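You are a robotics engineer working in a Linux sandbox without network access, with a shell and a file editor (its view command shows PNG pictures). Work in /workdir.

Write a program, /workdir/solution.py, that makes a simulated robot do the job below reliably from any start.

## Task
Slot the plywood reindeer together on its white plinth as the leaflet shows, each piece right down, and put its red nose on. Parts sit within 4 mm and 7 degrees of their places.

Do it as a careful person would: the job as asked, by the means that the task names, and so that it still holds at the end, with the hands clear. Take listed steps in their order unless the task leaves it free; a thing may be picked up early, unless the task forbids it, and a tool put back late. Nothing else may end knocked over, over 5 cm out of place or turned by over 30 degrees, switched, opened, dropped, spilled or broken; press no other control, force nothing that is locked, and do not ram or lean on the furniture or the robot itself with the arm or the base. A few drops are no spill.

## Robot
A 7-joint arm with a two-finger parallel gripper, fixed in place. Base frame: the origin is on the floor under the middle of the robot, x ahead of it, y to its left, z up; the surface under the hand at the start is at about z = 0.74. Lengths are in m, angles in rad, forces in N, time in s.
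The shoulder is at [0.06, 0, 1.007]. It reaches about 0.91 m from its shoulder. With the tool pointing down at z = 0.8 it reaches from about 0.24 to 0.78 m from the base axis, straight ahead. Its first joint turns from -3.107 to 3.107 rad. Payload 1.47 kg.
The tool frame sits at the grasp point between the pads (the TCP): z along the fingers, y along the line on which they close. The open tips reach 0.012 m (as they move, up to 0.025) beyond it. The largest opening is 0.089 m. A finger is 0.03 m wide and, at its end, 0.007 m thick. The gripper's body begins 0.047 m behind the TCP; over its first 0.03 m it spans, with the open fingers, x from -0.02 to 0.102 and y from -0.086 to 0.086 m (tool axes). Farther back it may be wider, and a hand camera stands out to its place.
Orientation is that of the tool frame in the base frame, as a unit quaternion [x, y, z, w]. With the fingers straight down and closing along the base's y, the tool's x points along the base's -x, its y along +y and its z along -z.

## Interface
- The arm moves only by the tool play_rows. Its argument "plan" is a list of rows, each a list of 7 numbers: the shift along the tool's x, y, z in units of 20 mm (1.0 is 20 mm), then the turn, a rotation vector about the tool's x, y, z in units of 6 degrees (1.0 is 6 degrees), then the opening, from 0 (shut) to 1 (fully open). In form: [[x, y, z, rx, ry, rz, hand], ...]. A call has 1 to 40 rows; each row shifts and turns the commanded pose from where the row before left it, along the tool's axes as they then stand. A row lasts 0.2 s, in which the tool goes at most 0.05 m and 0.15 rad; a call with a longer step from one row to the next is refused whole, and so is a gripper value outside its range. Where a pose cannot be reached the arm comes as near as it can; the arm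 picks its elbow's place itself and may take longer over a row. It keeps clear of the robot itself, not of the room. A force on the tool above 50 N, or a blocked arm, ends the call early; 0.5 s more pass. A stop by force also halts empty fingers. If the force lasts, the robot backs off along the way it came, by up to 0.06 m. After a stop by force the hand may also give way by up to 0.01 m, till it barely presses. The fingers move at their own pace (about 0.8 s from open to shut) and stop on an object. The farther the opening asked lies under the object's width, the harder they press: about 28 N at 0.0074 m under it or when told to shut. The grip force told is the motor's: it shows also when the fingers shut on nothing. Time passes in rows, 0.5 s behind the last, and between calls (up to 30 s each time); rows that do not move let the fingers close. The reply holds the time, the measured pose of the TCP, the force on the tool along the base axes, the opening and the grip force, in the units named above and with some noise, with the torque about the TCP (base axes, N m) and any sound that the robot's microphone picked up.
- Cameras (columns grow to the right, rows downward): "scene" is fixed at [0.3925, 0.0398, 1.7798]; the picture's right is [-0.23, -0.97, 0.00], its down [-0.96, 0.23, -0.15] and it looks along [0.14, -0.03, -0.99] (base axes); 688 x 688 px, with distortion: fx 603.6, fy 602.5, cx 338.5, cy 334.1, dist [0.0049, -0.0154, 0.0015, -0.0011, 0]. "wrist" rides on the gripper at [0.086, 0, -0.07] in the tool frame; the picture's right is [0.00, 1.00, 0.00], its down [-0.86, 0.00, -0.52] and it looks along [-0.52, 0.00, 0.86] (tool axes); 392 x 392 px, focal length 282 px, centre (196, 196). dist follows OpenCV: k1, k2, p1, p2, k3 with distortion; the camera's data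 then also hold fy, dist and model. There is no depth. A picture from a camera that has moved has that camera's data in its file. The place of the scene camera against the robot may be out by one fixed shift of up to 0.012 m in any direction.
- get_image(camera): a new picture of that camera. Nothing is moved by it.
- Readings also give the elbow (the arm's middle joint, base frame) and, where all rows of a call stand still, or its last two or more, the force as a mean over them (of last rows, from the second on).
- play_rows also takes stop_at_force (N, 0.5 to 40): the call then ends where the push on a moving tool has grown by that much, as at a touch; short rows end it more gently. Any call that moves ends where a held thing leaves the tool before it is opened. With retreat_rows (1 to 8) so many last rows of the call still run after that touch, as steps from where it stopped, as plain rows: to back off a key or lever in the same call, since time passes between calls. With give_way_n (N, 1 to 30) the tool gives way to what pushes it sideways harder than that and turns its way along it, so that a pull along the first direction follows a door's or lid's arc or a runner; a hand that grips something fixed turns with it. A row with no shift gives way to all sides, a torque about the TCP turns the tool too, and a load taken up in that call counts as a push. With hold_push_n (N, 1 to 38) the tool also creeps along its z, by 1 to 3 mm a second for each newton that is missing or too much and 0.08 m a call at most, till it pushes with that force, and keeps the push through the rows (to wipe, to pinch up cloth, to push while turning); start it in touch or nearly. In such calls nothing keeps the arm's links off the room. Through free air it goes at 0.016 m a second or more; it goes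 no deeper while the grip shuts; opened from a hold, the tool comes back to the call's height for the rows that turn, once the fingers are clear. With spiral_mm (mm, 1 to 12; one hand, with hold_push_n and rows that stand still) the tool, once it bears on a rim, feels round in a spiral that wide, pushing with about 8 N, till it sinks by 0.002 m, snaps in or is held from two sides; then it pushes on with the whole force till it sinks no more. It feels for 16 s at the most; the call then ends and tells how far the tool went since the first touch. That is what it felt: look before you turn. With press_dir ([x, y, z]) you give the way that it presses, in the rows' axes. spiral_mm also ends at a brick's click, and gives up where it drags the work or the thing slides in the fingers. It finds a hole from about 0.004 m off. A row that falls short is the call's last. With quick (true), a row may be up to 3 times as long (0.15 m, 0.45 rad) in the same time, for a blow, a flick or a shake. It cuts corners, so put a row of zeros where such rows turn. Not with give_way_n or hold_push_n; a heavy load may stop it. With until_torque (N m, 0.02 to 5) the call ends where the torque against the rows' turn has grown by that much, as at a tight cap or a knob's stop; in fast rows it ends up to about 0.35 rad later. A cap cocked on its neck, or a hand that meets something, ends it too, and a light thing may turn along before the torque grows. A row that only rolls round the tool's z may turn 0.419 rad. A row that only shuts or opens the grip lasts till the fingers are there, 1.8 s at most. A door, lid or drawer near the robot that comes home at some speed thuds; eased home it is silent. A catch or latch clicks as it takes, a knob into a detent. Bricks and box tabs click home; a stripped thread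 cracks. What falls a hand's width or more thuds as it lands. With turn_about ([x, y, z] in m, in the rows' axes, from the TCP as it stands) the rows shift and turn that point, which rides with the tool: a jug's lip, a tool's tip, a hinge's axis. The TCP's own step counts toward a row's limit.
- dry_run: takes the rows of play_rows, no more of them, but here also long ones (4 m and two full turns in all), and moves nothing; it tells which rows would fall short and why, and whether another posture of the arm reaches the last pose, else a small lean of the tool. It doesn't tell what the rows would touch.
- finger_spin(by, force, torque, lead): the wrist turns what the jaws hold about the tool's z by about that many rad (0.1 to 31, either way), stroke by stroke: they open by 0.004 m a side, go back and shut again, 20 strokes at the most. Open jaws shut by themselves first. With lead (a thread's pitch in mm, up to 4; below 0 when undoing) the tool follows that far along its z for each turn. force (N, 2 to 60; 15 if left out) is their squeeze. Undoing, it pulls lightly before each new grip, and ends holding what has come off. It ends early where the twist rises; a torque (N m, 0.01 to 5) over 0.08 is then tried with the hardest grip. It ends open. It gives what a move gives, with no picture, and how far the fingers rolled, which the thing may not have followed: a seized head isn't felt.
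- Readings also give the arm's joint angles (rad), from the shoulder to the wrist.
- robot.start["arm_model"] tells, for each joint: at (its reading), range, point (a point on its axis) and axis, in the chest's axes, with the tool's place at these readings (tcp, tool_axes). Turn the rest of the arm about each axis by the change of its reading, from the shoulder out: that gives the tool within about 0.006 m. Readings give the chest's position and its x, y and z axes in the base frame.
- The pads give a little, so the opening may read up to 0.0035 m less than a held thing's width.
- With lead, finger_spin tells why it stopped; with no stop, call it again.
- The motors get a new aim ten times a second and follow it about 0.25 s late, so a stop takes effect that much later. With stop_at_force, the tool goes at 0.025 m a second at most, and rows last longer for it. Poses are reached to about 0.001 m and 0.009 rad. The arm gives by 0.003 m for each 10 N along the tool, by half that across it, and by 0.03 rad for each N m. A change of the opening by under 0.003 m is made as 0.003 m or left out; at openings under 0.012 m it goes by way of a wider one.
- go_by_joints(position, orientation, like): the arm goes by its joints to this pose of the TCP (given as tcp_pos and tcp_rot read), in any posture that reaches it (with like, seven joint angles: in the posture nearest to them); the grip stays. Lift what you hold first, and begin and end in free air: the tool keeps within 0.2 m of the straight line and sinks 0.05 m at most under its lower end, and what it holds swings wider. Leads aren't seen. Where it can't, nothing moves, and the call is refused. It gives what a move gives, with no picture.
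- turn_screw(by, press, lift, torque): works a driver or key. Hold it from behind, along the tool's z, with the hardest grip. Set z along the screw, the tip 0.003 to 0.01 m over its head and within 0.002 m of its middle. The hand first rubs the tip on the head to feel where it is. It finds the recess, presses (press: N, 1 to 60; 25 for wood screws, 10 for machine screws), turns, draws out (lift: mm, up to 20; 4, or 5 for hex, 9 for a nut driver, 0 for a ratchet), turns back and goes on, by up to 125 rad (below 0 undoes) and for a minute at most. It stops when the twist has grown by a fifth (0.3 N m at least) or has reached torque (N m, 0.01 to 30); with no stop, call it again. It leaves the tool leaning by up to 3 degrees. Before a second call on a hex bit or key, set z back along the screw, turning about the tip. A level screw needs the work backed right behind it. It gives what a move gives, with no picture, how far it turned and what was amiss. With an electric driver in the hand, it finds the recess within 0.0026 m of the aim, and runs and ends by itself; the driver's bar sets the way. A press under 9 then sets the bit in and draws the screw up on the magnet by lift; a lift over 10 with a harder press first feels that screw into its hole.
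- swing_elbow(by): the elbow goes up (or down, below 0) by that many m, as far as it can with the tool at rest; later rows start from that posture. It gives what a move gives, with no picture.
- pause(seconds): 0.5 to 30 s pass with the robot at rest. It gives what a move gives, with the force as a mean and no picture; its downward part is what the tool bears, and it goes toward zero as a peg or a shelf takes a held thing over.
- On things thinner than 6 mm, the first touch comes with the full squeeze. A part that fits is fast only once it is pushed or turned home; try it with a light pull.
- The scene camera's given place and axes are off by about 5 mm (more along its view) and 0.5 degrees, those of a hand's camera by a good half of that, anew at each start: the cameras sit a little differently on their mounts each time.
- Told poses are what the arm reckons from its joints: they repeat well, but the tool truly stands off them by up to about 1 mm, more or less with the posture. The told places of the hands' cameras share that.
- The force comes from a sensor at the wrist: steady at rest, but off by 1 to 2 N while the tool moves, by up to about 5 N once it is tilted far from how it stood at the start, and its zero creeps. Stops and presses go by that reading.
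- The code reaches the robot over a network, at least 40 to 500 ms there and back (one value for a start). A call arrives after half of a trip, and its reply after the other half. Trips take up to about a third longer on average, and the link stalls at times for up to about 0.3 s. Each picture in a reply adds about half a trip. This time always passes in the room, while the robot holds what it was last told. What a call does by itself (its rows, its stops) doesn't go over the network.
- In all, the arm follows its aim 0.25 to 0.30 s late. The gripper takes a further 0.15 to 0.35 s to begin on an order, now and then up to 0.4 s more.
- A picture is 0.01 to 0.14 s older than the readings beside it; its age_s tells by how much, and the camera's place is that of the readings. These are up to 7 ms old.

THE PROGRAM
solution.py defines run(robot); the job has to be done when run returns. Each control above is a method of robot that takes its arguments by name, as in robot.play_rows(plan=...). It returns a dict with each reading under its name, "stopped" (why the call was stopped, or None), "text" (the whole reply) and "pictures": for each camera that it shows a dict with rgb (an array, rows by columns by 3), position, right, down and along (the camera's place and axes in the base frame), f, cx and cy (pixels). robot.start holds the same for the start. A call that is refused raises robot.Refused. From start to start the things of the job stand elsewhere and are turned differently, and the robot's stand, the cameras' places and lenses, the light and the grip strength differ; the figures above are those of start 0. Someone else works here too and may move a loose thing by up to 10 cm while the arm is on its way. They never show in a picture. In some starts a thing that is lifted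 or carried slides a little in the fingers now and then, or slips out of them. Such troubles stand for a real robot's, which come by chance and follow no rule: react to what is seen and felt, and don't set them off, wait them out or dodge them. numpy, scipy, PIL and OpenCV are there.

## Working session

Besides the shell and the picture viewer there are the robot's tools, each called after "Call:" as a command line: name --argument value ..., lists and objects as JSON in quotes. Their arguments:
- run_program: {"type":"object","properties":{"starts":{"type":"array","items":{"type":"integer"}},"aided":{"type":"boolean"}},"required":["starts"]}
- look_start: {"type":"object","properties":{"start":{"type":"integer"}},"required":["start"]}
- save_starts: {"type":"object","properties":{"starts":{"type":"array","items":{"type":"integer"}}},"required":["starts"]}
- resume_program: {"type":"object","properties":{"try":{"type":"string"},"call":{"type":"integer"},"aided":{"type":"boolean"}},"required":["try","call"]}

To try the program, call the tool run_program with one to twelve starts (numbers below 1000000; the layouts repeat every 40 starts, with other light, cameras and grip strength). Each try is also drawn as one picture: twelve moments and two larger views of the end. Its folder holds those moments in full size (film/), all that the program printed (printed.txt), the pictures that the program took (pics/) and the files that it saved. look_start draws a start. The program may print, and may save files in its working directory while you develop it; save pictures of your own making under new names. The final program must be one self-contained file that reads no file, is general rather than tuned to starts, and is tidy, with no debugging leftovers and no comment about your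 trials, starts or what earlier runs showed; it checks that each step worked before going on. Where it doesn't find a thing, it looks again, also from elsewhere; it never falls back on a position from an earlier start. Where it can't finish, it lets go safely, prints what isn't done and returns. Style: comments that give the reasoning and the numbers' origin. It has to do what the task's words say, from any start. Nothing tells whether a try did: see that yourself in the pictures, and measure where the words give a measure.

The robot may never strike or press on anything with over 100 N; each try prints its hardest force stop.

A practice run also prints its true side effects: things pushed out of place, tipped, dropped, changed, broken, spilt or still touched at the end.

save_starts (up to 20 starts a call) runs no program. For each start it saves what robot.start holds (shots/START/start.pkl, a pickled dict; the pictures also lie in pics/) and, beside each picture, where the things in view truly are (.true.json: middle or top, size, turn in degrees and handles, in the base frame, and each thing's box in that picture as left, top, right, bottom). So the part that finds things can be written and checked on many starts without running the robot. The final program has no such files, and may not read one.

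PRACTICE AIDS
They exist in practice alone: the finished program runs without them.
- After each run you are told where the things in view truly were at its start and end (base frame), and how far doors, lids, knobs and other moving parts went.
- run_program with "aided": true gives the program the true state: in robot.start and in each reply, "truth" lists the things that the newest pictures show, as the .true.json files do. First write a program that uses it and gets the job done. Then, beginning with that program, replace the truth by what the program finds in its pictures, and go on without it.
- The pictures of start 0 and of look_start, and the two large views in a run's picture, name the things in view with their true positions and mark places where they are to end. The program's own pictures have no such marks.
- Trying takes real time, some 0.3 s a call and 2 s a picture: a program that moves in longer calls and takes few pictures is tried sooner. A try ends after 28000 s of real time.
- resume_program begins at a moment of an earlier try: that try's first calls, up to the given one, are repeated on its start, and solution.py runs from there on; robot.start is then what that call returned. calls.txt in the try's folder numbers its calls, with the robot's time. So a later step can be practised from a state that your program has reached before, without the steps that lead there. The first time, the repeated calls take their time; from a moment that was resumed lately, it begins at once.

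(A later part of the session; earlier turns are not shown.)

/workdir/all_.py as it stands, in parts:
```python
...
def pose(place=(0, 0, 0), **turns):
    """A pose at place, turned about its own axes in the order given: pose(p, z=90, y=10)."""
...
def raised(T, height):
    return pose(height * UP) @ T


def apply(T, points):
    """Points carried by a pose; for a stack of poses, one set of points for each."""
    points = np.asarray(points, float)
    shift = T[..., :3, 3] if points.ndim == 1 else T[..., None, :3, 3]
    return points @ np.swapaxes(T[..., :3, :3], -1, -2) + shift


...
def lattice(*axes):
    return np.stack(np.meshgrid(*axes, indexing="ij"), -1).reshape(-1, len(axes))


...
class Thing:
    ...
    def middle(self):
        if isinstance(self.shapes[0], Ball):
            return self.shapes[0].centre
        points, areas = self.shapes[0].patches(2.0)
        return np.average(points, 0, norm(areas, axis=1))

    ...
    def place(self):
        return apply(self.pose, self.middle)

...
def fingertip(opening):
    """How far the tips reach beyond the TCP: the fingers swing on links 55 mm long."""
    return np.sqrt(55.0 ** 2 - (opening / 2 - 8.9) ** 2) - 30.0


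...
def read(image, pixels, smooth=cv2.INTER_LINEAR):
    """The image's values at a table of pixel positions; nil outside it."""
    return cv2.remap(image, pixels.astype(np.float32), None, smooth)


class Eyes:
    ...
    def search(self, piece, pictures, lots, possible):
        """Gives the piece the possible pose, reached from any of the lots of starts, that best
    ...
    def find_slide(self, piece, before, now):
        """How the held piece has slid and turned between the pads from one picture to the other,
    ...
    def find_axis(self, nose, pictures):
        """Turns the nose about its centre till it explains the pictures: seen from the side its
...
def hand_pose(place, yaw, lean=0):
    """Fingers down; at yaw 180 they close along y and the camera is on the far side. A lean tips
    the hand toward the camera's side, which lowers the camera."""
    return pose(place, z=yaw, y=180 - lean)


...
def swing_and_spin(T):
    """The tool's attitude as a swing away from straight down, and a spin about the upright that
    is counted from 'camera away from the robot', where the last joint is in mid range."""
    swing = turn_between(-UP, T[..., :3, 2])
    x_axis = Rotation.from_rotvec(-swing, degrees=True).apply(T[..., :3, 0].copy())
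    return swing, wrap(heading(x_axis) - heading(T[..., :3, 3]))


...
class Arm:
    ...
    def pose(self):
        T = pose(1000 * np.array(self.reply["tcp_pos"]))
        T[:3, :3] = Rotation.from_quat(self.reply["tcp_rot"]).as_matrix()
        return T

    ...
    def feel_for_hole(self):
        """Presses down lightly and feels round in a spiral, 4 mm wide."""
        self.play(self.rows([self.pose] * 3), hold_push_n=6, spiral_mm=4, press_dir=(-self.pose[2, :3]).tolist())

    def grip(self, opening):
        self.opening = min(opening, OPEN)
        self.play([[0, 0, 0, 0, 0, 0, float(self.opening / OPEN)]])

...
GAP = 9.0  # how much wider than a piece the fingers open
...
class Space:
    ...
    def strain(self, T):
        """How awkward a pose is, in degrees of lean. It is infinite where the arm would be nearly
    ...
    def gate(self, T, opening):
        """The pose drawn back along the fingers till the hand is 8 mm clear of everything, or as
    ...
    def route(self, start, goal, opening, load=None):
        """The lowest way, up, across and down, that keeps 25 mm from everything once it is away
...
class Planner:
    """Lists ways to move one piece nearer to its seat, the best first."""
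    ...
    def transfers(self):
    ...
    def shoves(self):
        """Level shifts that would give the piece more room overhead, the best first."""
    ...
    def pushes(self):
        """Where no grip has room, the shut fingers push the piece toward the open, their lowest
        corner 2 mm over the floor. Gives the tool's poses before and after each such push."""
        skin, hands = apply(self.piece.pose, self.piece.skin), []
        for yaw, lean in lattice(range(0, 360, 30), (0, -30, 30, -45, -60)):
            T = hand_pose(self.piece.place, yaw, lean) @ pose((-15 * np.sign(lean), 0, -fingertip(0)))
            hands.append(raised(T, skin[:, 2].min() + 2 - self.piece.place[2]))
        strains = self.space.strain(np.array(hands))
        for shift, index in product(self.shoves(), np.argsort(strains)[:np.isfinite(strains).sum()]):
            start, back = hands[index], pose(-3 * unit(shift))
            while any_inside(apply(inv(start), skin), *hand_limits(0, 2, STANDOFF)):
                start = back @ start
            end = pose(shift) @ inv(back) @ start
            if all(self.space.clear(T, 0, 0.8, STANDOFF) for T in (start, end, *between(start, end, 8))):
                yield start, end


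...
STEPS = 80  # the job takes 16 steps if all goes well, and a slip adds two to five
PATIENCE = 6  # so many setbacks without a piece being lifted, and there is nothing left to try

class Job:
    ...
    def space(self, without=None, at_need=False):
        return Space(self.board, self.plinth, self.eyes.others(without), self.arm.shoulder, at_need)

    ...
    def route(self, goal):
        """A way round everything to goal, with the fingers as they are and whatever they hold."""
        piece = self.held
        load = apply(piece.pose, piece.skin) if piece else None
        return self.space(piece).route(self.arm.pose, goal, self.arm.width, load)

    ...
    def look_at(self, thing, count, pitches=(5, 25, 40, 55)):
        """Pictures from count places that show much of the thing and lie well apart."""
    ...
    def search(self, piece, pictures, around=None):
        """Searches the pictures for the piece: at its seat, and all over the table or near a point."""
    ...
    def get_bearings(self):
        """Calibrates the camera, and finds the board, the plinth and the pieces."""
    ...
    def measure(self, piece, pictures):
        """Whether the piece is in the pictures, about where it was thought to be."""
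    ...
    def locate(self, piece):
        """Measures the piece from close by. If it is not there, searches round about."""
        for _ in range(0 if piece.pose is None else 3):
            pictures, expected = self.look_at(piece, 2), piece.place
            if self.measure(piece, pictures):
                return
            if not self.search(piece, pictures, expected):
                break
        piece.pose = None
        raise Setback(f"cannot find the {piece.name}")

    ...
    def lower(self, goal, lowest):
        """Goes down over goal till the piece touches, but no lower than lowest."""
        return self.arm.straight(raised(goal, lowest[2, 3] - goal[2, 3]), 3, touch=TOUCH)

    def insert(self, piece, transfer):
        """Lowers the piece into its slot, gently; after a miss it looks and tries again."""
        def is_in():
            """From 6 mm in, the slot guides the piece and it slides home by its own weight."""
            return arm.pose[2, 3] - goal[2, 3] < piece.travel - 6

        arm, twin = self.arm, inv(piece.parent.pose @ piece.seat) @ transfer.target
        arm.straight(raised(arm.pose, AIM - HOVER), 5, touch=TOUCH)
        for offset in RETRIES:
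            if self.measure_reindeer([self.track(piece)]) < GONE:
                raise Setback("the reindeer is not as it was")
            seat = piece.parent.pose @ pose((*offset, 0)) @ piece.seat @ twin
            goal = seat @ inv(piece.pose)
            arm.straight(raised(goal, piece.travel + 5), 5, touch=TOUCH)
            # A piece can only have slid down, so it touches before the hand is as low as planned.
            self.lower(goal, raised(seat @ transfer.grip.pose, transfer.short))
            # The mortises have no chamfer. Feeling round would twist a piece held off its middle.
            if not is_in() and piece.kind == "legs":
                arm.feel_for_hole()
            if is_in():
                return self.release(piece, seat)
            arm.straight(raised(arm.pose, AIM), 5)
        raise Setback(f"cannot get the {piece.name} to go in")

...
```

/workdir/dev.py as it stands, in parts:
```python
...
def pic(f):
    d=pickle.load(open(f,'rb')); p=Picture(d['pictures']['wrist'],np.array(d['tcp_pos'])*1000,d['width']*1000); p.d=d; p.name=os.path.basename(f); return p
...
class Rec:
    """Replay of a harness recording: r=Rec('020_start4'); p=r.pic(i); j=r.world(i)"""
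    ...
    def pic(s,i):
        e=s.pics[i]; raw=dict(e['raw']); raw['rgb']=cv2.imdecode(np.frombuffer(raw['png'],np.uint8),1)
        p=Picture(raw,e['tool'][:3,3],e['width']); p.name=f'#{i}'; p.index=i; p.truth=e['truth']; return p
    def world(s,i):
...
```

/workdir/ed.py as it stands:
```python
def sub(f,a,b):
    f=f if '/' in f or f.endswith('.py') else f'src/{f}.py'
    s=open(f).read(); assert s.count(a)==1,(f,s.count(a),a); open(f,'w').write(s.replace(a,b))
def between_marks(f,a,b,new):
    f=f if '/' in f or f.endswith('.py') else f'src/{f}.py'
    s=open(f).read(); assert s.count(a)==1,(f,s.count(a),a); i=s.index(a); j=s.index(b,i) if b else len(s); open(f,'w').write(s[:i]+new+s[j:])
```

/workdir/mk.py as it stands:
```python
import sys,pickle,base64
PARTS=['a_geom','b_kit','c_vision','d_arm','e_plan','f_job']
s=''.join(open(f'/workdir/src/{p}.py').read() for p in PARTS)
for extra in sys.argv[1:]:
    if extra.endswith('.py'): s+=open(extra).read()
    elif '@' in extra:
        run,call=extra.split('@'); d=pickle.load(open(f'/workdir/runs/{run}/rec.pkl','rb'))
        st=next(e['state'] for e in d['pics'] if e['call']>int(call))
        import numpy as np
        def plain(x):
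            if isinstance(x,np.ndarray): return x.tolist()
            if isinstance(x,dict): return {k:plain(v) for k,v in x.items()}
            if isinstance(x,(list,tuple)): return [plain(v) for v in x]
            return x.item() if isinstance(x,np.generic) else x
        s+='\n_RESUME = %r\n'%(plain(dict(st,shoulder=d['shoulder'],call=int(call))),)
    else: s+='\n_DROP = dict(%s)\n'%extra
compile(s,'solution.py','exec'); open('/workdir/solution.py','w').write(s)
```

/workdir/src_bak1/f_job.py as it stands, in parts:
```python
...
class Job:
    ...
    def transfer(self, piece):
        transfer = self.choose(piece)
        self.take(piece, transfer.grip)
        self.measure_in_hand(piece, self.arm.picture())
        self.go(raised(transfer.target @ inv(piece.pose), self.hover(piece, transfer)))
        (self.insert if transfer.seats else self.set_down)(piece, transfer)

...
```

```bash
cd /workdir && cat > e17.py <<'EOF'
from ed import *
between_marks('f_job','''        def is_in():''','''        arm, twin = self.arm''','''        def is_in():
            """Two crossed slots guide the piece both ways only when it is well past half way.
            From there, as in a mortise or on the peg, it slides home by its own weight."""
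            return arm.pose[2, 3] - goal[2, 3] < max(piece.travel / 2 - 3, 5)

''')
sub('f_job','''            self.lower(goal, raised(seat @ transfer.grip.pose, transfer.short))
            # The mortises have no chamfer. Feeling round would twist a piece held off its middle.
            if not is_in() and piece.kind == "legs":
                arm.feel_for_hole()
            if is_in():
''','''            touched = self.lower(goal, raised(seat @ transfer.grip.pose, transfer.short))
            # The mortises have no chamfer. Feeling round would twist a piece held off its middle.
            if touched and not is_in() and piece.kind == "legs":
                arm.feel_for_hole()
            if is_in() or not touched:
''')
between_marks('f_job','''        """Measures the piece from close by.''','''        piece.pose = None
        raise''','''        """Measures the piece from close by. If it is not there, searches round about, and looks
        again from more sides."""
        for count in () if piece.pose is None else (2, 4, 4):
            pictures, expected = self.look_at(piece, count), piece.place
            if self.measure(piece, pictures):
                return
            if not self.search(piece, pictures, expected) and count > 2:
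                break
''')
between_marks('e_plan','''        """Where no grip has room, the shut''','''            start, back = hands[index]''','''        """Where no grip has room, the shut fingers push the piece toward the open, their lowest
        corner 2 mm over the floor, or over a bar. Gives the tool's poses before and after."""
        skin, hands = apply(self.piece.pose, self.piece.skin), []
        heights = [height for height in (2, 10) if height < 0.7 * np.ptp(skin[:, 2])]
        for height, yaw, lean in lattice(heights, range(0, 360, 30), (0, -30, 30, -45, -60)):
            T = hand_pose(self.piece.place, yaw, lean) @ pose((-15 * np.sign(lean), 0, -fingertip(0)))
            hands.append(raised(T, skin[:, 2].min() + height - self.piece.place[2]))
        strains = self.space.strain(np.array(hands)) + 20 * np.repeat(heights, len(hands) // len(heights))
        for shift, index in product(self.shoves(), np.argsort(strains)[:np.isfinite(strains).sum()]):
''')
sub('f_job','PATIENCE = 6 ','PATIENCE = 8 ')
EOF
python3 e17.py && cat > t40.py <<'EOF'
from dev import *
r=Rec('037_start20')
for i in (124,138,166):
    j=r.world(i); p=j.by['nose']; pl=Planner(p,j.space(p,True)); t0=time.time()
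    for a,b in islice(pl.pushes(),3): print(a[:3,3],b[:3,3]-a[:3,3],swing_and_spin(a),round(time.time()-t0,1))
    print('end',time.time()-t0)
EOF
python3 t40.py; grep -n "get_image" runs/037_start20/calls.txt | sed -n '118,126p'; sed -n '476,484p' runs/037_start20/calls.txt | cut -c1-100
```

```text
[606.19 -66.93 785.75] [-63.   0.   0.] (array([60., -0.,  0.]), np.float64(96.3006201931081)) 7.7
[606.19 -66.93 785.75] [-58.   0.   0.] (array([60., -0.,  0.]), np.float64(96.3006201931081)) 9.8
[606.19 -66.93 785.75] [-53.   0.   0.] (array([60., -0.,  0.]), np.float64(96.3006201931081)) 12.0
end 11.989019870758057
end 34.345956563949585
[606.29 -66.77 785.93] [-63.   0.   0.] (array([60., -0.,  0.]), np.float64(96.28434811294221)) 8.2
[606.29 -66.77 785.93] [-58.   0.   0.] (array([60., -0.,  0.]), np.float64(96.28434811294221)) 10.5
[606.29 -66.77 785.93] [-53.   0.   0.] (array([60., -0.,  0.]), np.float64(96.28434811294221)) 12.8
end 12.808075904846191
461:461 916.8 s get_image
464:464 921.2 s get_image
467:467 925.1 s get_image
470:470 928.0 s get_image
473:473 933.3 s get_image
476:476 941.2 s get_image
480:480 957.6 s get_image
489:489 1001.4 s get_image
492:492 1006.4 s get_image
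476 941.2 s get_image
477 942.4 s dry_run
478 951.4 s play_rows
479 957.2 s play_rows
480 957.6 s get_image
481 966.2 s play_rows
482 987.0 s play_rows
483 989.6 s play_rows
484 993.4 s go_by_joints
```

```bash
cd /workdir && sed -i 's/for height in (2, 10) if height/for height in (2, 11.5) if height/' src/e_plan.py && python3 t40.py && python3 mk.py 037_start20@479 harness.py
```

```text
[606.19 -66.93 787.25] [-63.   0.   0.] (array([60., -0.,  0.]), np.float64(96.3006201931081)) 7.4
[600.48 -60.17 787.25] [-63.   0.   0.] (array([ 30.  , -51.96,   0.  ]), np.float64(35.72205460429771)) 7.4
[606.19 -66.93 787.25] [-58.   0.   0.] (array([60., -0.,  0.]), np.float64(96.3006201931081)) 9.6
end 9.617689847946167
[598.2  -72.98 787.22] [-58.2   24.11   0.  ] (array([ 51.96, -30.  ,   0.  ]), np.float64(66.95594558763142)) 18.1
[596.98 -63.57 787.22] [-48.97  20.28   0.  ] (array([ -0., -60.,   0.]), np.float64(6.0780626578082035)) 23.8
[598.2  -72.98 787.22] [-44.35  18.37   0.  ] (array([ 51.96, -30.  ,   0.  ]), np.float64(66.95594558763142)) 27.1
end 27.073115587234497
[606.29 -66.77 787.43] [-63.   0.   0.] (array([60., -0.,  0.]), np.float64(96.28434811294221)) 9.0
[600.58 -60.01 787.43] [-63.   0.   0.] (array([ 30.  , -51.96,   0.  ]), np.float64(35.70569320662517)) 9.1
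[606.29 -66.77 787.43] [-58.   0.   0.] (array([60., -0.,  0.]), np.float64(96.28434811294221)) 11.1
end 11.138397455215454
```

Call:
resume_program --try "037_start20" --call 479 --aided true

```text
start 20: the program ran to its end; ended at 1543 s after 269 calls; force stops 0; side effects: none; picture: runs/038_start20/film.png
truly, at the start (base frame, m): pair of reindeer legs middle [0.617, 0.385, 0.8], turned -90.0 degrees; pair of reindeer legs middle [0.617, 0.325, 0.8], turned -90.0 degrees; reindeer body middle [0.747, 0.312, 0.812], turned -90.0 degrees; reindeer saddle middle [0.617, -0.195, 0.772], turned -90.0 degrees; reindeer ears middle [0.617, -0.26, 0.764], turned -90.0 degrees; reindeer antlers middle [0.617, -0.13, 0.794], turned -90.0 degrees; reindeer nose middle [0.737, -0.165, 0.766], turned -90.0 degrees
truly, at the end (base frame, m): pair of reindeer legs middle [0.632, 0.105, 0.814], turned -90.0 degrees; pair of reindeer legs middle [0.632, 0.015, 0.814], turned -90.0 degrees; reindeer body middle [0.632, 0.037, 0.884], turned -90.0 degrees; reindeer saddle middle [0.632, 0.068, 0.865], turned -90.0 degrees; reindeer ears middle [0.631, 0.0, 0.94], turned -90.0 degrees; reindeer antlers middle [0.632, -0.024, 0.967], turned -90.0 degrees; reindeer nose middle [0.631, -0.063, 0.934], turned -142.0 degrees; reindeer plinth middle [0.632, 0.06, 0.762], turned -90.0 degrees; reindeer work board middle [0.687, 0.06, 0.752], turned -90.0 degrees
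The reindeer is finished.
```

```bash
cd /workdir && cp -r src src_bak5 && python3 mk.py && awk '{l=length($0); if(l>100)a++; if(l>105)b++; if(l>110)c++} END{print NR,a,b,c}' solution.py; for f in src/*.py; do awk -v f=$f 'length($0)>100{print f":"NR": "$0}' $f; done; python3 -m pyflakes solution.py 2>&1 | head; python3 --version
```

```text
1991 95 39 17
src/b_kit.py:59:     "body": [(14, 28.5, 90, 56, 8), (-28, 28.5, 90, 56, 8), (62, 78, -20, 46, 4), (-42, 30, 45, 75, 0)],
src/b_kit.py:60:     "saddle": [(0, 13, 0, 57.4, 8), (0, 23, 90, 45.4, 16), (-2, 17, 29, 62.6, 0), (2, 17, -29, 62.6, 0)],
src/b_kit.py:144:     slab = Prism(mirrored([(380, -150), (380, 150)]), BOARD_THICKNESS, raised(level, -4.5), creases=False)
src/b_kit.py:153:         return Piece(name, colour, [Prism(outline, PLY)], parent, pose((x, 0, z), z=90), travel, 180, rails)
src/b_kit.py:155:     body = Piece("body", "brown", [Prism(BODY, PLY)], plinth, pose((0, 0, 46)), 44, 360, (-72, 68, 12))
src/b_kit.py:190:             parts += [box((-12, 12), (-12, 12), (0, 8), floor), box((-2, 2), (-2, 2), (8, 18), floor)]
src/b_kit.py:214:     ends = [Prism(profile, 29.4, pose((0.6, 0, 0), z=side), bevel=0, creases=False) for side in (-90, 90)]
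src/b_kit.py:215:     roots = [box(x, y, (z[0], min(z[1], profile[0, 1] + 2))) for x, y, z in finger_limits(opening)[2:]]
src/c_vision.py:95:         self.white = np.array([0.03, 0.09])  # the hue of white in middling light, till it is measured
src/c_vision.py:151:             things = [other for other in (picture.fingers, *self.others(thing)) if other.name in names]
src/c_vision.py:155:         image = 1.6 * cv2.morphologyEx(self.share(picture, thing.colour), cv2.MORPH_OPEN, SQUARE) - 0.6
src/c_vision.py:196:         pixels = [picture.rgb[self.covered(picture, [self.board]) * self.share(picture, "board") > 0.5]
src/c_vision.py:240:         for scale, count, images in ((1, 24, soft), (0.5, 12, soft), (0.25, 6, sharp), (0.12, 3, sharp)):
src/c_vision.py:247:                 tried = self.overlap(piece, trials.reshape(-1, 4, 4), pictures, images).reshape(-1, 40)
src/c_vision.py:269:         """Edge points (the thing's frame), their pixels, outward normals there, silhouette flags."""
src/c_vision.py:281:         normals = unit(self.project(picture, apply(T, point + 0.1 * along)) - pixels)[:, ::-1] * [1, -1]
src/c_vision.py:298:         trust *= np.where(rim[:, None], (0.15 + 0.85 * inner) * (1 - 0.6 * outer), 0.4 * inner * outer)
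src/c_vision.py:299:         rows, best = np.arange(len(pixels)), (trust * here ** 0.5 * np.exp(-(s / reach) ** 2)).argmax(1)
src/c_vision.py:306:         all pictures, seem to be off by as much the other way. Gives the share of edges that agree."""
src/c_vision.py:324:         sigma = np.r_[sigma, 0.5, np.full(3 * len(pictures), ARM_ERROR if len(pictures) > 1 else 1e-3)]
src/c_vision.py:329:             return np.concatenate([dot(self.project(view, apply(parent @ move, points)) - found, normals)
src/c_vision.py:339:                         offset, trust = self.find_edges(view, thing.colour, pixels, normals, rim, reach)
src/c_vision.py:340:                         seen.append((view, view.tool if thing.held else np.eye(4), apply(first, points),
src/c_vision.py:372:         points, found = apply(piece.pose, points[useful]), (pixels + offset[:, None] * normals)[useful]
src/c_vision.py:374:         fall, blend, turn = lattice(spaced(0, 45, 0.5), (0, 0.5, 1), spaced(-20, 20, 1) * piece.flat).T
src/c_vision.py:375:         down = unit(-(np.outer(blend, now.tool[2, :3]) + np.outer(1 - blend, before.tool[2, :3])) * [1, 0, 1])
src/c_vision.py:379:         doubt = 0.08 * (fall + abs(turn) > 0) + 0.004 * fall + np.where(lever > 6, 0.01, 0.05) * abs(turn)
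src/c_vision.py:380:         flow = self.project(now, apply(now.tool @ moves, points)) - self.project(now, apply(now.tool, points))
src/c_vision.py:391:         offset = offset + NOSE.cut(axes, unit(sight), unit(points - NOSE.centre)) * picture.f / norm(sight)
src/c_vision.py:395:             amounts = np.linalg.solve(weighted @ terms + 0.1 * np.eye(3), weighted @ offset[..., None])
src/c_vision.py:419:         holes = apply(tipped(axes), np.vstack([circle(NOSE.hole, 10), circle(NOSE.hole / 2, 5)]) - NOSE.centre)
src/c_vision.py:420:         dark = (terms(-axes) @ shading)[:, None] - read(red, self.project(picture, nose.place + holes))
src/c_vision.py:421:         return (np.clip(dark, -0.1, 0.6).mean(1) - 0.2) * np.maximum(-axes @ sight - 0.1, 0) * in_sight(-axes)
src/c_vision.py:426:         either stands on the flat, which spans 36 degrees round the axis, or leans well beyond it."""
src/c_vision.py:434:                 score += self.flat_score(nose, picture, axes) + 60 * self.hole_score(nose, picture, axes)
src/d_arm.py:63:         self.shoulder = 1000 * np.add(robot.start["chest position"], robot.start["arm_model"]["point"][1])
src/d_arm.py:129:         self.play(self.rows([self.pose] * 3), hold_push_n=6, spiral_mm=4, press_dir=(-self.pose[2, :3]).tolist())
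src/e_plan.py:35:     """Lower and upper corners of the hand's boxes, grown by margin and drawn out backward by sweep."""
src/e_plan.py:70:         pinches = [(pinch(width, lean, PLY / 2 - short), 8 * short) for lean in LEANS for short in (1.5, 3)]
src/e_plan.py:73:             grips += [Grip(frame @ T, width, 40 + 10 * rank + 2 * abs(shift) + cost, (x, z, direction))
src/e_plan.py:87:             grips.append(Grip(frame @ pose((x, 0, depth - fingertip(width))), width, cost, (yaw % 180,)))
src/e_plan.py:95:     for hold, (yaw, lean) in product(piece.patches[0][::3], lattice(np.arange(0, 360, 20), (0, -25, 25))):
src/e_plan.py:102:             grips.append(Grip(T @ pose((0, (y.min() + y.max()) / 2, 0)), np.ptp(y), cost, tuple(hold)))
src/e_plan.py:121:             heights = np.where((abs(local[:, :2]) < slab.shapes[0].high).all(1), local[:, 2], heights)
src/e_plan.py:156:         return elbow + self.shoulder, wrist + self.shoulder, 649 - span[..., 0], angle_between(forearm, z), roll
src/e_plan.py:166:         measures = [(reach, 32, 6, 45, np.inf), (reach, 440, 510, 45, np.inf), (bend, 35, 15, 50, wrist),
src/e_plan.py:167:                     (roll, 75, 120, 45, wrist), (abs(spin), 120, 160, 40, np.inf), (norm(swing, axis=-1), 0, 95, 57, np.inf)]
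src/e_plan.py:168:         shares = [(ramp(value, easy, limit), cost, beyond) for value, easy, limit, cost, beyond in measures]
src/e_plan.py:169:         return 0.05 * abs(spin) + sum(np.where(share < 1, share * cost, beyond) for share, cost, beyond in shares)
src/e_plan.py:172:         """Whether hand and forearm stay margin away from everything, and within the table's ends."""
src/e_plan.py:199:             if back > STANDOFF and (self.clear(T, opening, 8) or not self.clear(farther, opening, 0)):
src/e_plan.py:218:             return all(passable(path[i]) for i in np.argsort(np.arange(len(path)) % 5, kind="stable"))
src/e_plan.py:223:             corners = (self.within_reach(pose(slant * (height - end[2, 3])) @ end) for slant in slants)
src/e_plan.py:254:         One that is stuck in a slot seems a little sunk in from the first; that may not get worse."""
src/e_plan.py:260:         return [5 * way, *takewhile(lambda shift: sunk(shift) <= limit, np.outer(range(10, most + 1, 5), way))]
src/e_plan.py:268:             options += [(self.space.gap(skin + shift, 6), -abs(norm(shift) - LIFT), shift) for shift in self.slides(way, 75)]
src/e_plan.py:275:         """(cost, grip, places) for all picks of one pose from each stack of places, by rising cost."""
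src/e_plan.py:282:             costs = costs[..., None] + strains.reshape(len(grips), *[1] * (costs.ndim - 1), -1) + far / 20
src/e_plan.py:286:                 yield costs.flat[flat], grips[index], *(stack[pick] for stack, pick in zip(places, picks))
src/e_plan.py:300:                                and clear(T, grip.width, 0.6) and clear(T, grip.width + GAP, 0.6, STANDOFF)
src/e_plan.py:325:         spots = apply(self.space.board.pose, lattice((-300, -150, 0, 150, 300), [-235], [-BOARD_THICKNESS]))
src/e_plan.py:328:         return twisted([(*spot, 0, 0, yaw) for spot in spots for yaw in range(0, 360, 15)]) @ pose(-foot) @ attitude
src/e_plan.py:341:             yield from self.ways_to_lay_out(takes[:300]) if self.piece.flat else self.ways_to_right(takes)
src/e_plan.py:350:             short = self.shortfall(grip, seat, True) if self.can_take(grip, place, self.lift) else None
src/e_plan.py:365:         for rests, grips, ends in ((stands, faces, self.seats), (flats, edges, self.seats), (flats, edges, stands[::7])):
src/e_plan.py:368:                 if len(onward) < 30 and grip not in onward and self.shortfall(grip, end, ends is self.seats) is not None:
src/e_plan.py:384:                 effort = self.space.strain(self.piece.pose @ grip.pose) + 0.6 * abs(lean) + grip.cost
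src/e_plan.py:403:             if short is not None and self.space.gap(apply(raised(rest, 12), self.piece.skin), 10) == 10:
src/e_plan.py:409:             return sum(self.space.gaps(skin[::5] + shift + height * UP, height).mean() for height in (15, 35, 70))
src/e_plan.py:422:             T = hand_pose(self.piece.place, yaw, lean) @ pose((-15 * np.sign(lean), 0, -fingertip(0)))
src/e_plan.py:424:         strains = self.space.strain(np.array(hands)) + 20 * np.repeat(heights, len(hands) // len(heights))
src/e_plan.py:425:         for shift, index in product(self.shoves(), np.argsort(strains)[:np.isfinite(strains).sum()]):
src/e_plan.py:430:             if all(self.space.clear(T, 0, 0.8, STANDOFF) for T in (start, end, *between(start, end, 8))):
src/f_job.py:10: SURE = 0.55  # the share of edges that agree is 0.7 to 0.95 for a right pose, under 0.45 for a wrong one
src/f_job.py:105:                           for farther, yaw, pitch in lattice((0, 70), np.arange(0, 360, 30), pitches)])
src/f_job.py:111:                           @ ~self.eyes.hidden(view, points + 1.5 * unit(areas), self.eyes.others(thing))
src/f_job.py:126:             worth = worth * ramp(angle_between(eyes - thing.place, eyes[best] - thing.place), 10, 60)
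src/f_job.py:141:         """Searches the pictures for the piece: at its seat, and all over the table or near a point."""
src/f_job.py:143:         places = lattice(np.arange(200, 950, 7), np.arange(-750, 750, 7), space.table + np.arange(5, 250, 7))
src/f_job.py:147:         keep &= (places[:, 2] < space.table + 130) | (norm((places - self.plinth.place)[:, :2], axis=1) < 150)
src/f_job.py:162:             there = before is not None and self.eyes.fit([piece], pictures, [1.5, 1.5, 1.5, 1, 1, 1], (3, 2)) > GONE
src/f_job.py:195:         agreement = self.eyes.fit([self.plinth, *self.seated], pictures, [1, 1, 0.7, 0.1, 0.1, 0.3], (4, 2))
src/f_job.py:197:             agreement = min(agreement, self.eyes.fit([body], pictures, [0.7, 0.5, 0.3, 0.5, 0.2, 0.5], (3, 2)))
src/f_job.py:203:         return self.eyes.fit([piece], pictures, [3, 3, 3, turn, turn, turn], (8, 4, 2), pose(piece.place)) > SURE
src/f_job.py:213:             if other is not piece and other.pose is not None and norm(other.place - piece.place) < 100:
src/f_job.py:236:         """Right down (1.5 mm), and within well under the 4 mm and 7 degrees that the task allows."""
src/f_job.py:276:             there = space.route(self.arm.pose, space.gate(start, grip.width + GAP), grip.width + GAP)
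src/f_job.py:279:             if onward and self.arm.can_follow([*there, start, start, *onward, raised(end, transfer.short)]):
src/f_job.py:296:         if self.eyes.fit([piece], [arm.picture()], [0.7, 0.7, 0.4, turn, turn, turn], (4, 2), pose(piece.place)) < GONE:
src/f_job.py:310:         piece.pose, piece.held = pose((inv(arm.pose) @ goal)[:3, 3] * [1, 0, 1]) @ inv(grip.pose), True
src/f_job.py:372:         touched = self.lower(goal, raised(transfer.target @ transfer.grip.pose, transfer.short - 0.5))
src/f_job.py:391:         for transfer in islice(Planner(piece, self.space(piece)).ways_to_set_down([grip], HOME @ piece.pose), 8):
src/f_job.py:420:             self.eyes.find_axis(piece, self.look_at(piece, 2) + self.look_at(piece, 4, pitches=(55, 68)))
src/f_job.py:435:         """Looks at the whole reindeer once more, since a later piece may have moved an earlier one."""
src/f_job.py:440:             agreement = self.eyes.fit([piece], pictures, [1, 1, 1, turn, turn, turn], (4, 2), pose(piece.place))
python3.13: No module named pyflakes
Python 3.13.15
```

```bash
cd /workdir && cat > teq.py <<'EOF'
# deterministic fingerprint of the vision and planning code, to compare before and after tidying
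from dev import *
def say(*a): print(*[np.round(x,3).tolist() if isinstance(x,(np.ndarray,float)) else x for x in a],flush=True)
r=Rec('037_start20'); pics=[r.pic(i) for i in range(6)]
j=r.world(0); j.survey=lambda:pics; j.get_bearings(); say(j.eyes.mount,j.eyes.white,j.board.pose,*[p.pose for p in j.pieces])
for i in (11,124):
    j=r.world(i); p=j.held or j.by['nose']
    if p.held: say(j.eyes.find_slide(p,r.pic(i-2),r.pic(i)))
j=r.world(123); p=j.by['nose']; j.eyes.find_axis(p,[r.pic(i) for i in range(118,124)]); say(p.pose, j.measure(p,[r.pic(116),r.pic(117)]),p.pose)
pl=Planner(p,j.space(p,True)); say(pl.lift,*next(pl.pushes()))
r=Rec('036_start27'); j=r.world(11); say(j.eyes.find_slide(j.held,r.pic(9),r.pic(11)))
for run in ('037_start34','037_start22','036_start29'):
    r=Rec(run); L=open(f'runs/{run}/log.txt').read().split('\n'); last=0
    for l in L:
        m=re.findall(r'#(\d+)',l)
        if m: last=int(m[-1])
        m=re.search(r'choose\((.*?)\)',l)
        if m and last+1<len(r.pics):
            j=r.world(last+1); p=j.by[m.group(1)]
            if p.held or p.pose is None: continue
            pl=Planner(p,j.space(p)); t=next(pl.transfers(),None)
            say(p.name,t and t.seats,t and t.short,t and t.grip.pose,t and t.target,pl.lift,t and pl.space.gate(p.pose@t.grip.pose,t.grip.width+GAP),t and len(pl.space.route(raised(p.pose@t.grip.pose,25),raised(t.target@t.grip.pose,60),t.grip.width) or []))
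EOF
time python3 teq.py > eq_before.txt; wc eq_before.txt; cut -c1-80 eq_before.txt | tail -32
```

```text
   41  2272 15482 eq_before.txt
ears True 0.0 [[-1.0, 0.0, 0.0, -23.0], [0.0, 1.0, 0.0, 0.0], [-0.0, 0.0, -1.0, 
ears False 6.0 [[-0.94, 0.0, -0.342, -17.93], [-0.0, -1.0, 0.0, 0.0], [-0.342, 0
ears True 13.0 [[0.858, 0.139, -0.495, -23.989], [-0.5, -0.0, -0.866, 26.15], [-
antlers True 0.0 [[1.0, -0.0, -0.0, -22.0], [-0.0, -1.0, 0.0, 0.0], [-0.0, 0.0, 
antlers True 0.0 [[-0.0, 1.0, -0.0, -0.0], [0.259, -0.0, -0.966, 24.611], [-0.96
nose True 0.0 [[0.969, -0.246, 0.0, -0.0], [-0.246, -0.969, -0.0, 0.0], [0.0, 0.
nose False 0.0 [[-0.244, -0.258, 0.935, -21.117], [0.59, 0.725, 0.354, -1.172], 
nose False 0.0 [[0.766, 0.203, -0.61, 19.845], [0.331, -0.938, 0.102, 1.263], [-
nose False 0.0 [[-0.433, -0.5, -0.75, 10.652], [0.25, -0.866, 0.433, -6.15], [-0
nose False 0.0 [[-0.151, -0.936, -0.317, 4.825], [-0.069, -0.31, 0.948, -19.63],
nose False 0.0 [[0.913, -0.288, -0.29, 14.927], [-0.149, -0.896, 0.418, -9.852],
nose False 0.0 [[0.024, -0.997, -0.072, 1.682], [-0.988, -0.034, 0.149, -12.862]
nose True 0.0 [[0.866, -0.5, 0.0, -0.0], [-0.5, -0.866, 0.0, -0.0], [0.0, -0.0, 
front legs True 0.0 [[1.0, -0.0, -0.0, 0.0], [-0.0, -1.0, 0.0, 0.0], [-0.0, 0.0,
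hind legs True 0.0 [[1.0, -0.0, -0.0, 0.0], [-0.0, -1.0, 0.0, 0.0], [-0.0, 0.0, 
hind legs True 0.0 [[1.0, -0.0, -0.0, 0.0], [-0.0, -1.0, 0.0, 0.0], [-0.0, 0.0, 
body True 0.0 [[-0.866, 0.0, -0.5, 67.412], [0.0, 1.0, 0.0, 0.0], [0.5, 0.0, -0.
saddle True 21.214 [[-1.0, 0.0, 0.0, 0.0], [0.0, 1.0, 0.0, 0.0], [-0.0, 0.0, -1.
ears True 0.0 [[1.0, -0.0, -0.0, -23.0], [-0.0, -1.0, 0.0, 0.0], [-0.0, 0.0, -1.
ears True 0.0 [[0.99, -0.139, -0.0, -33.961], [0.0, 0.0, 1.0, -21.999], [-0.139,
antlers True 0.0 [[-1.0, 0.0, 0.0, 22.0], [0.0, 1.0, 0.0, 0.0], [-0.0, 0.0, -1.0
antlers True 0.0 [[-1.0, 0.0, 0.0, -22.0], [0.0, 1.0, 0.0, 0.0], [-0.0, 0.0, -1.
nose True 0.0 [[0.951, -0.309, -0.0, 0.0], [-0.309, -0.951, -0.0, 0.0], [0.0, 0.
nose False 0.0 [[0.277, 0.953, -0.127, 5.3], [0.928, -0.299, -0.222, 13.713], [-
nose True 0.0 [[0.866, -0.5, 0.0, -0.0], [-0.5, -0.866, 0.0, -0.0], [0.0, -0.0, 
nose False 0.0 [[0.31, 0.676, 0.669, -10.271], [0.368, -0.734, 0.571, -7.729], [
nose True 0.0 [[0.707, 0.707, 0.0, -0.0], [0.707, -0.707, -0.0, 0.0], [0.0, 0.0,
front legs True 0.0 [[1.0, -0.0, -0.0, 0.0], [-0.0, -1.0, 0.0, 0.0], [-0.0, 0.0,
hind legs True 0.0 [[1.0, -0.0, -0.0, 0.0], [-0.0, -1.0, 0.0, 0.0], [-0.0, 0.0, 
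body True 0.0 [[-0.866, 0.0, -0.5, 67.412], [0.0, 1.0, 0.0, 0.0], [0.5, 0.0, -0.
saddle True 0.0 [[-0.985, 0.0, -0.174, 25.574], [0.0, 1.0, 0.0, 0.0], [0.174, 0.
saddle False 0.0 [[0.704, -0.632, -0.324, 29.911], [-0.465, -0.755, 0.462, -14.7
real	1m12.367s
user	1m11.732s
sys	0m0.798s
```

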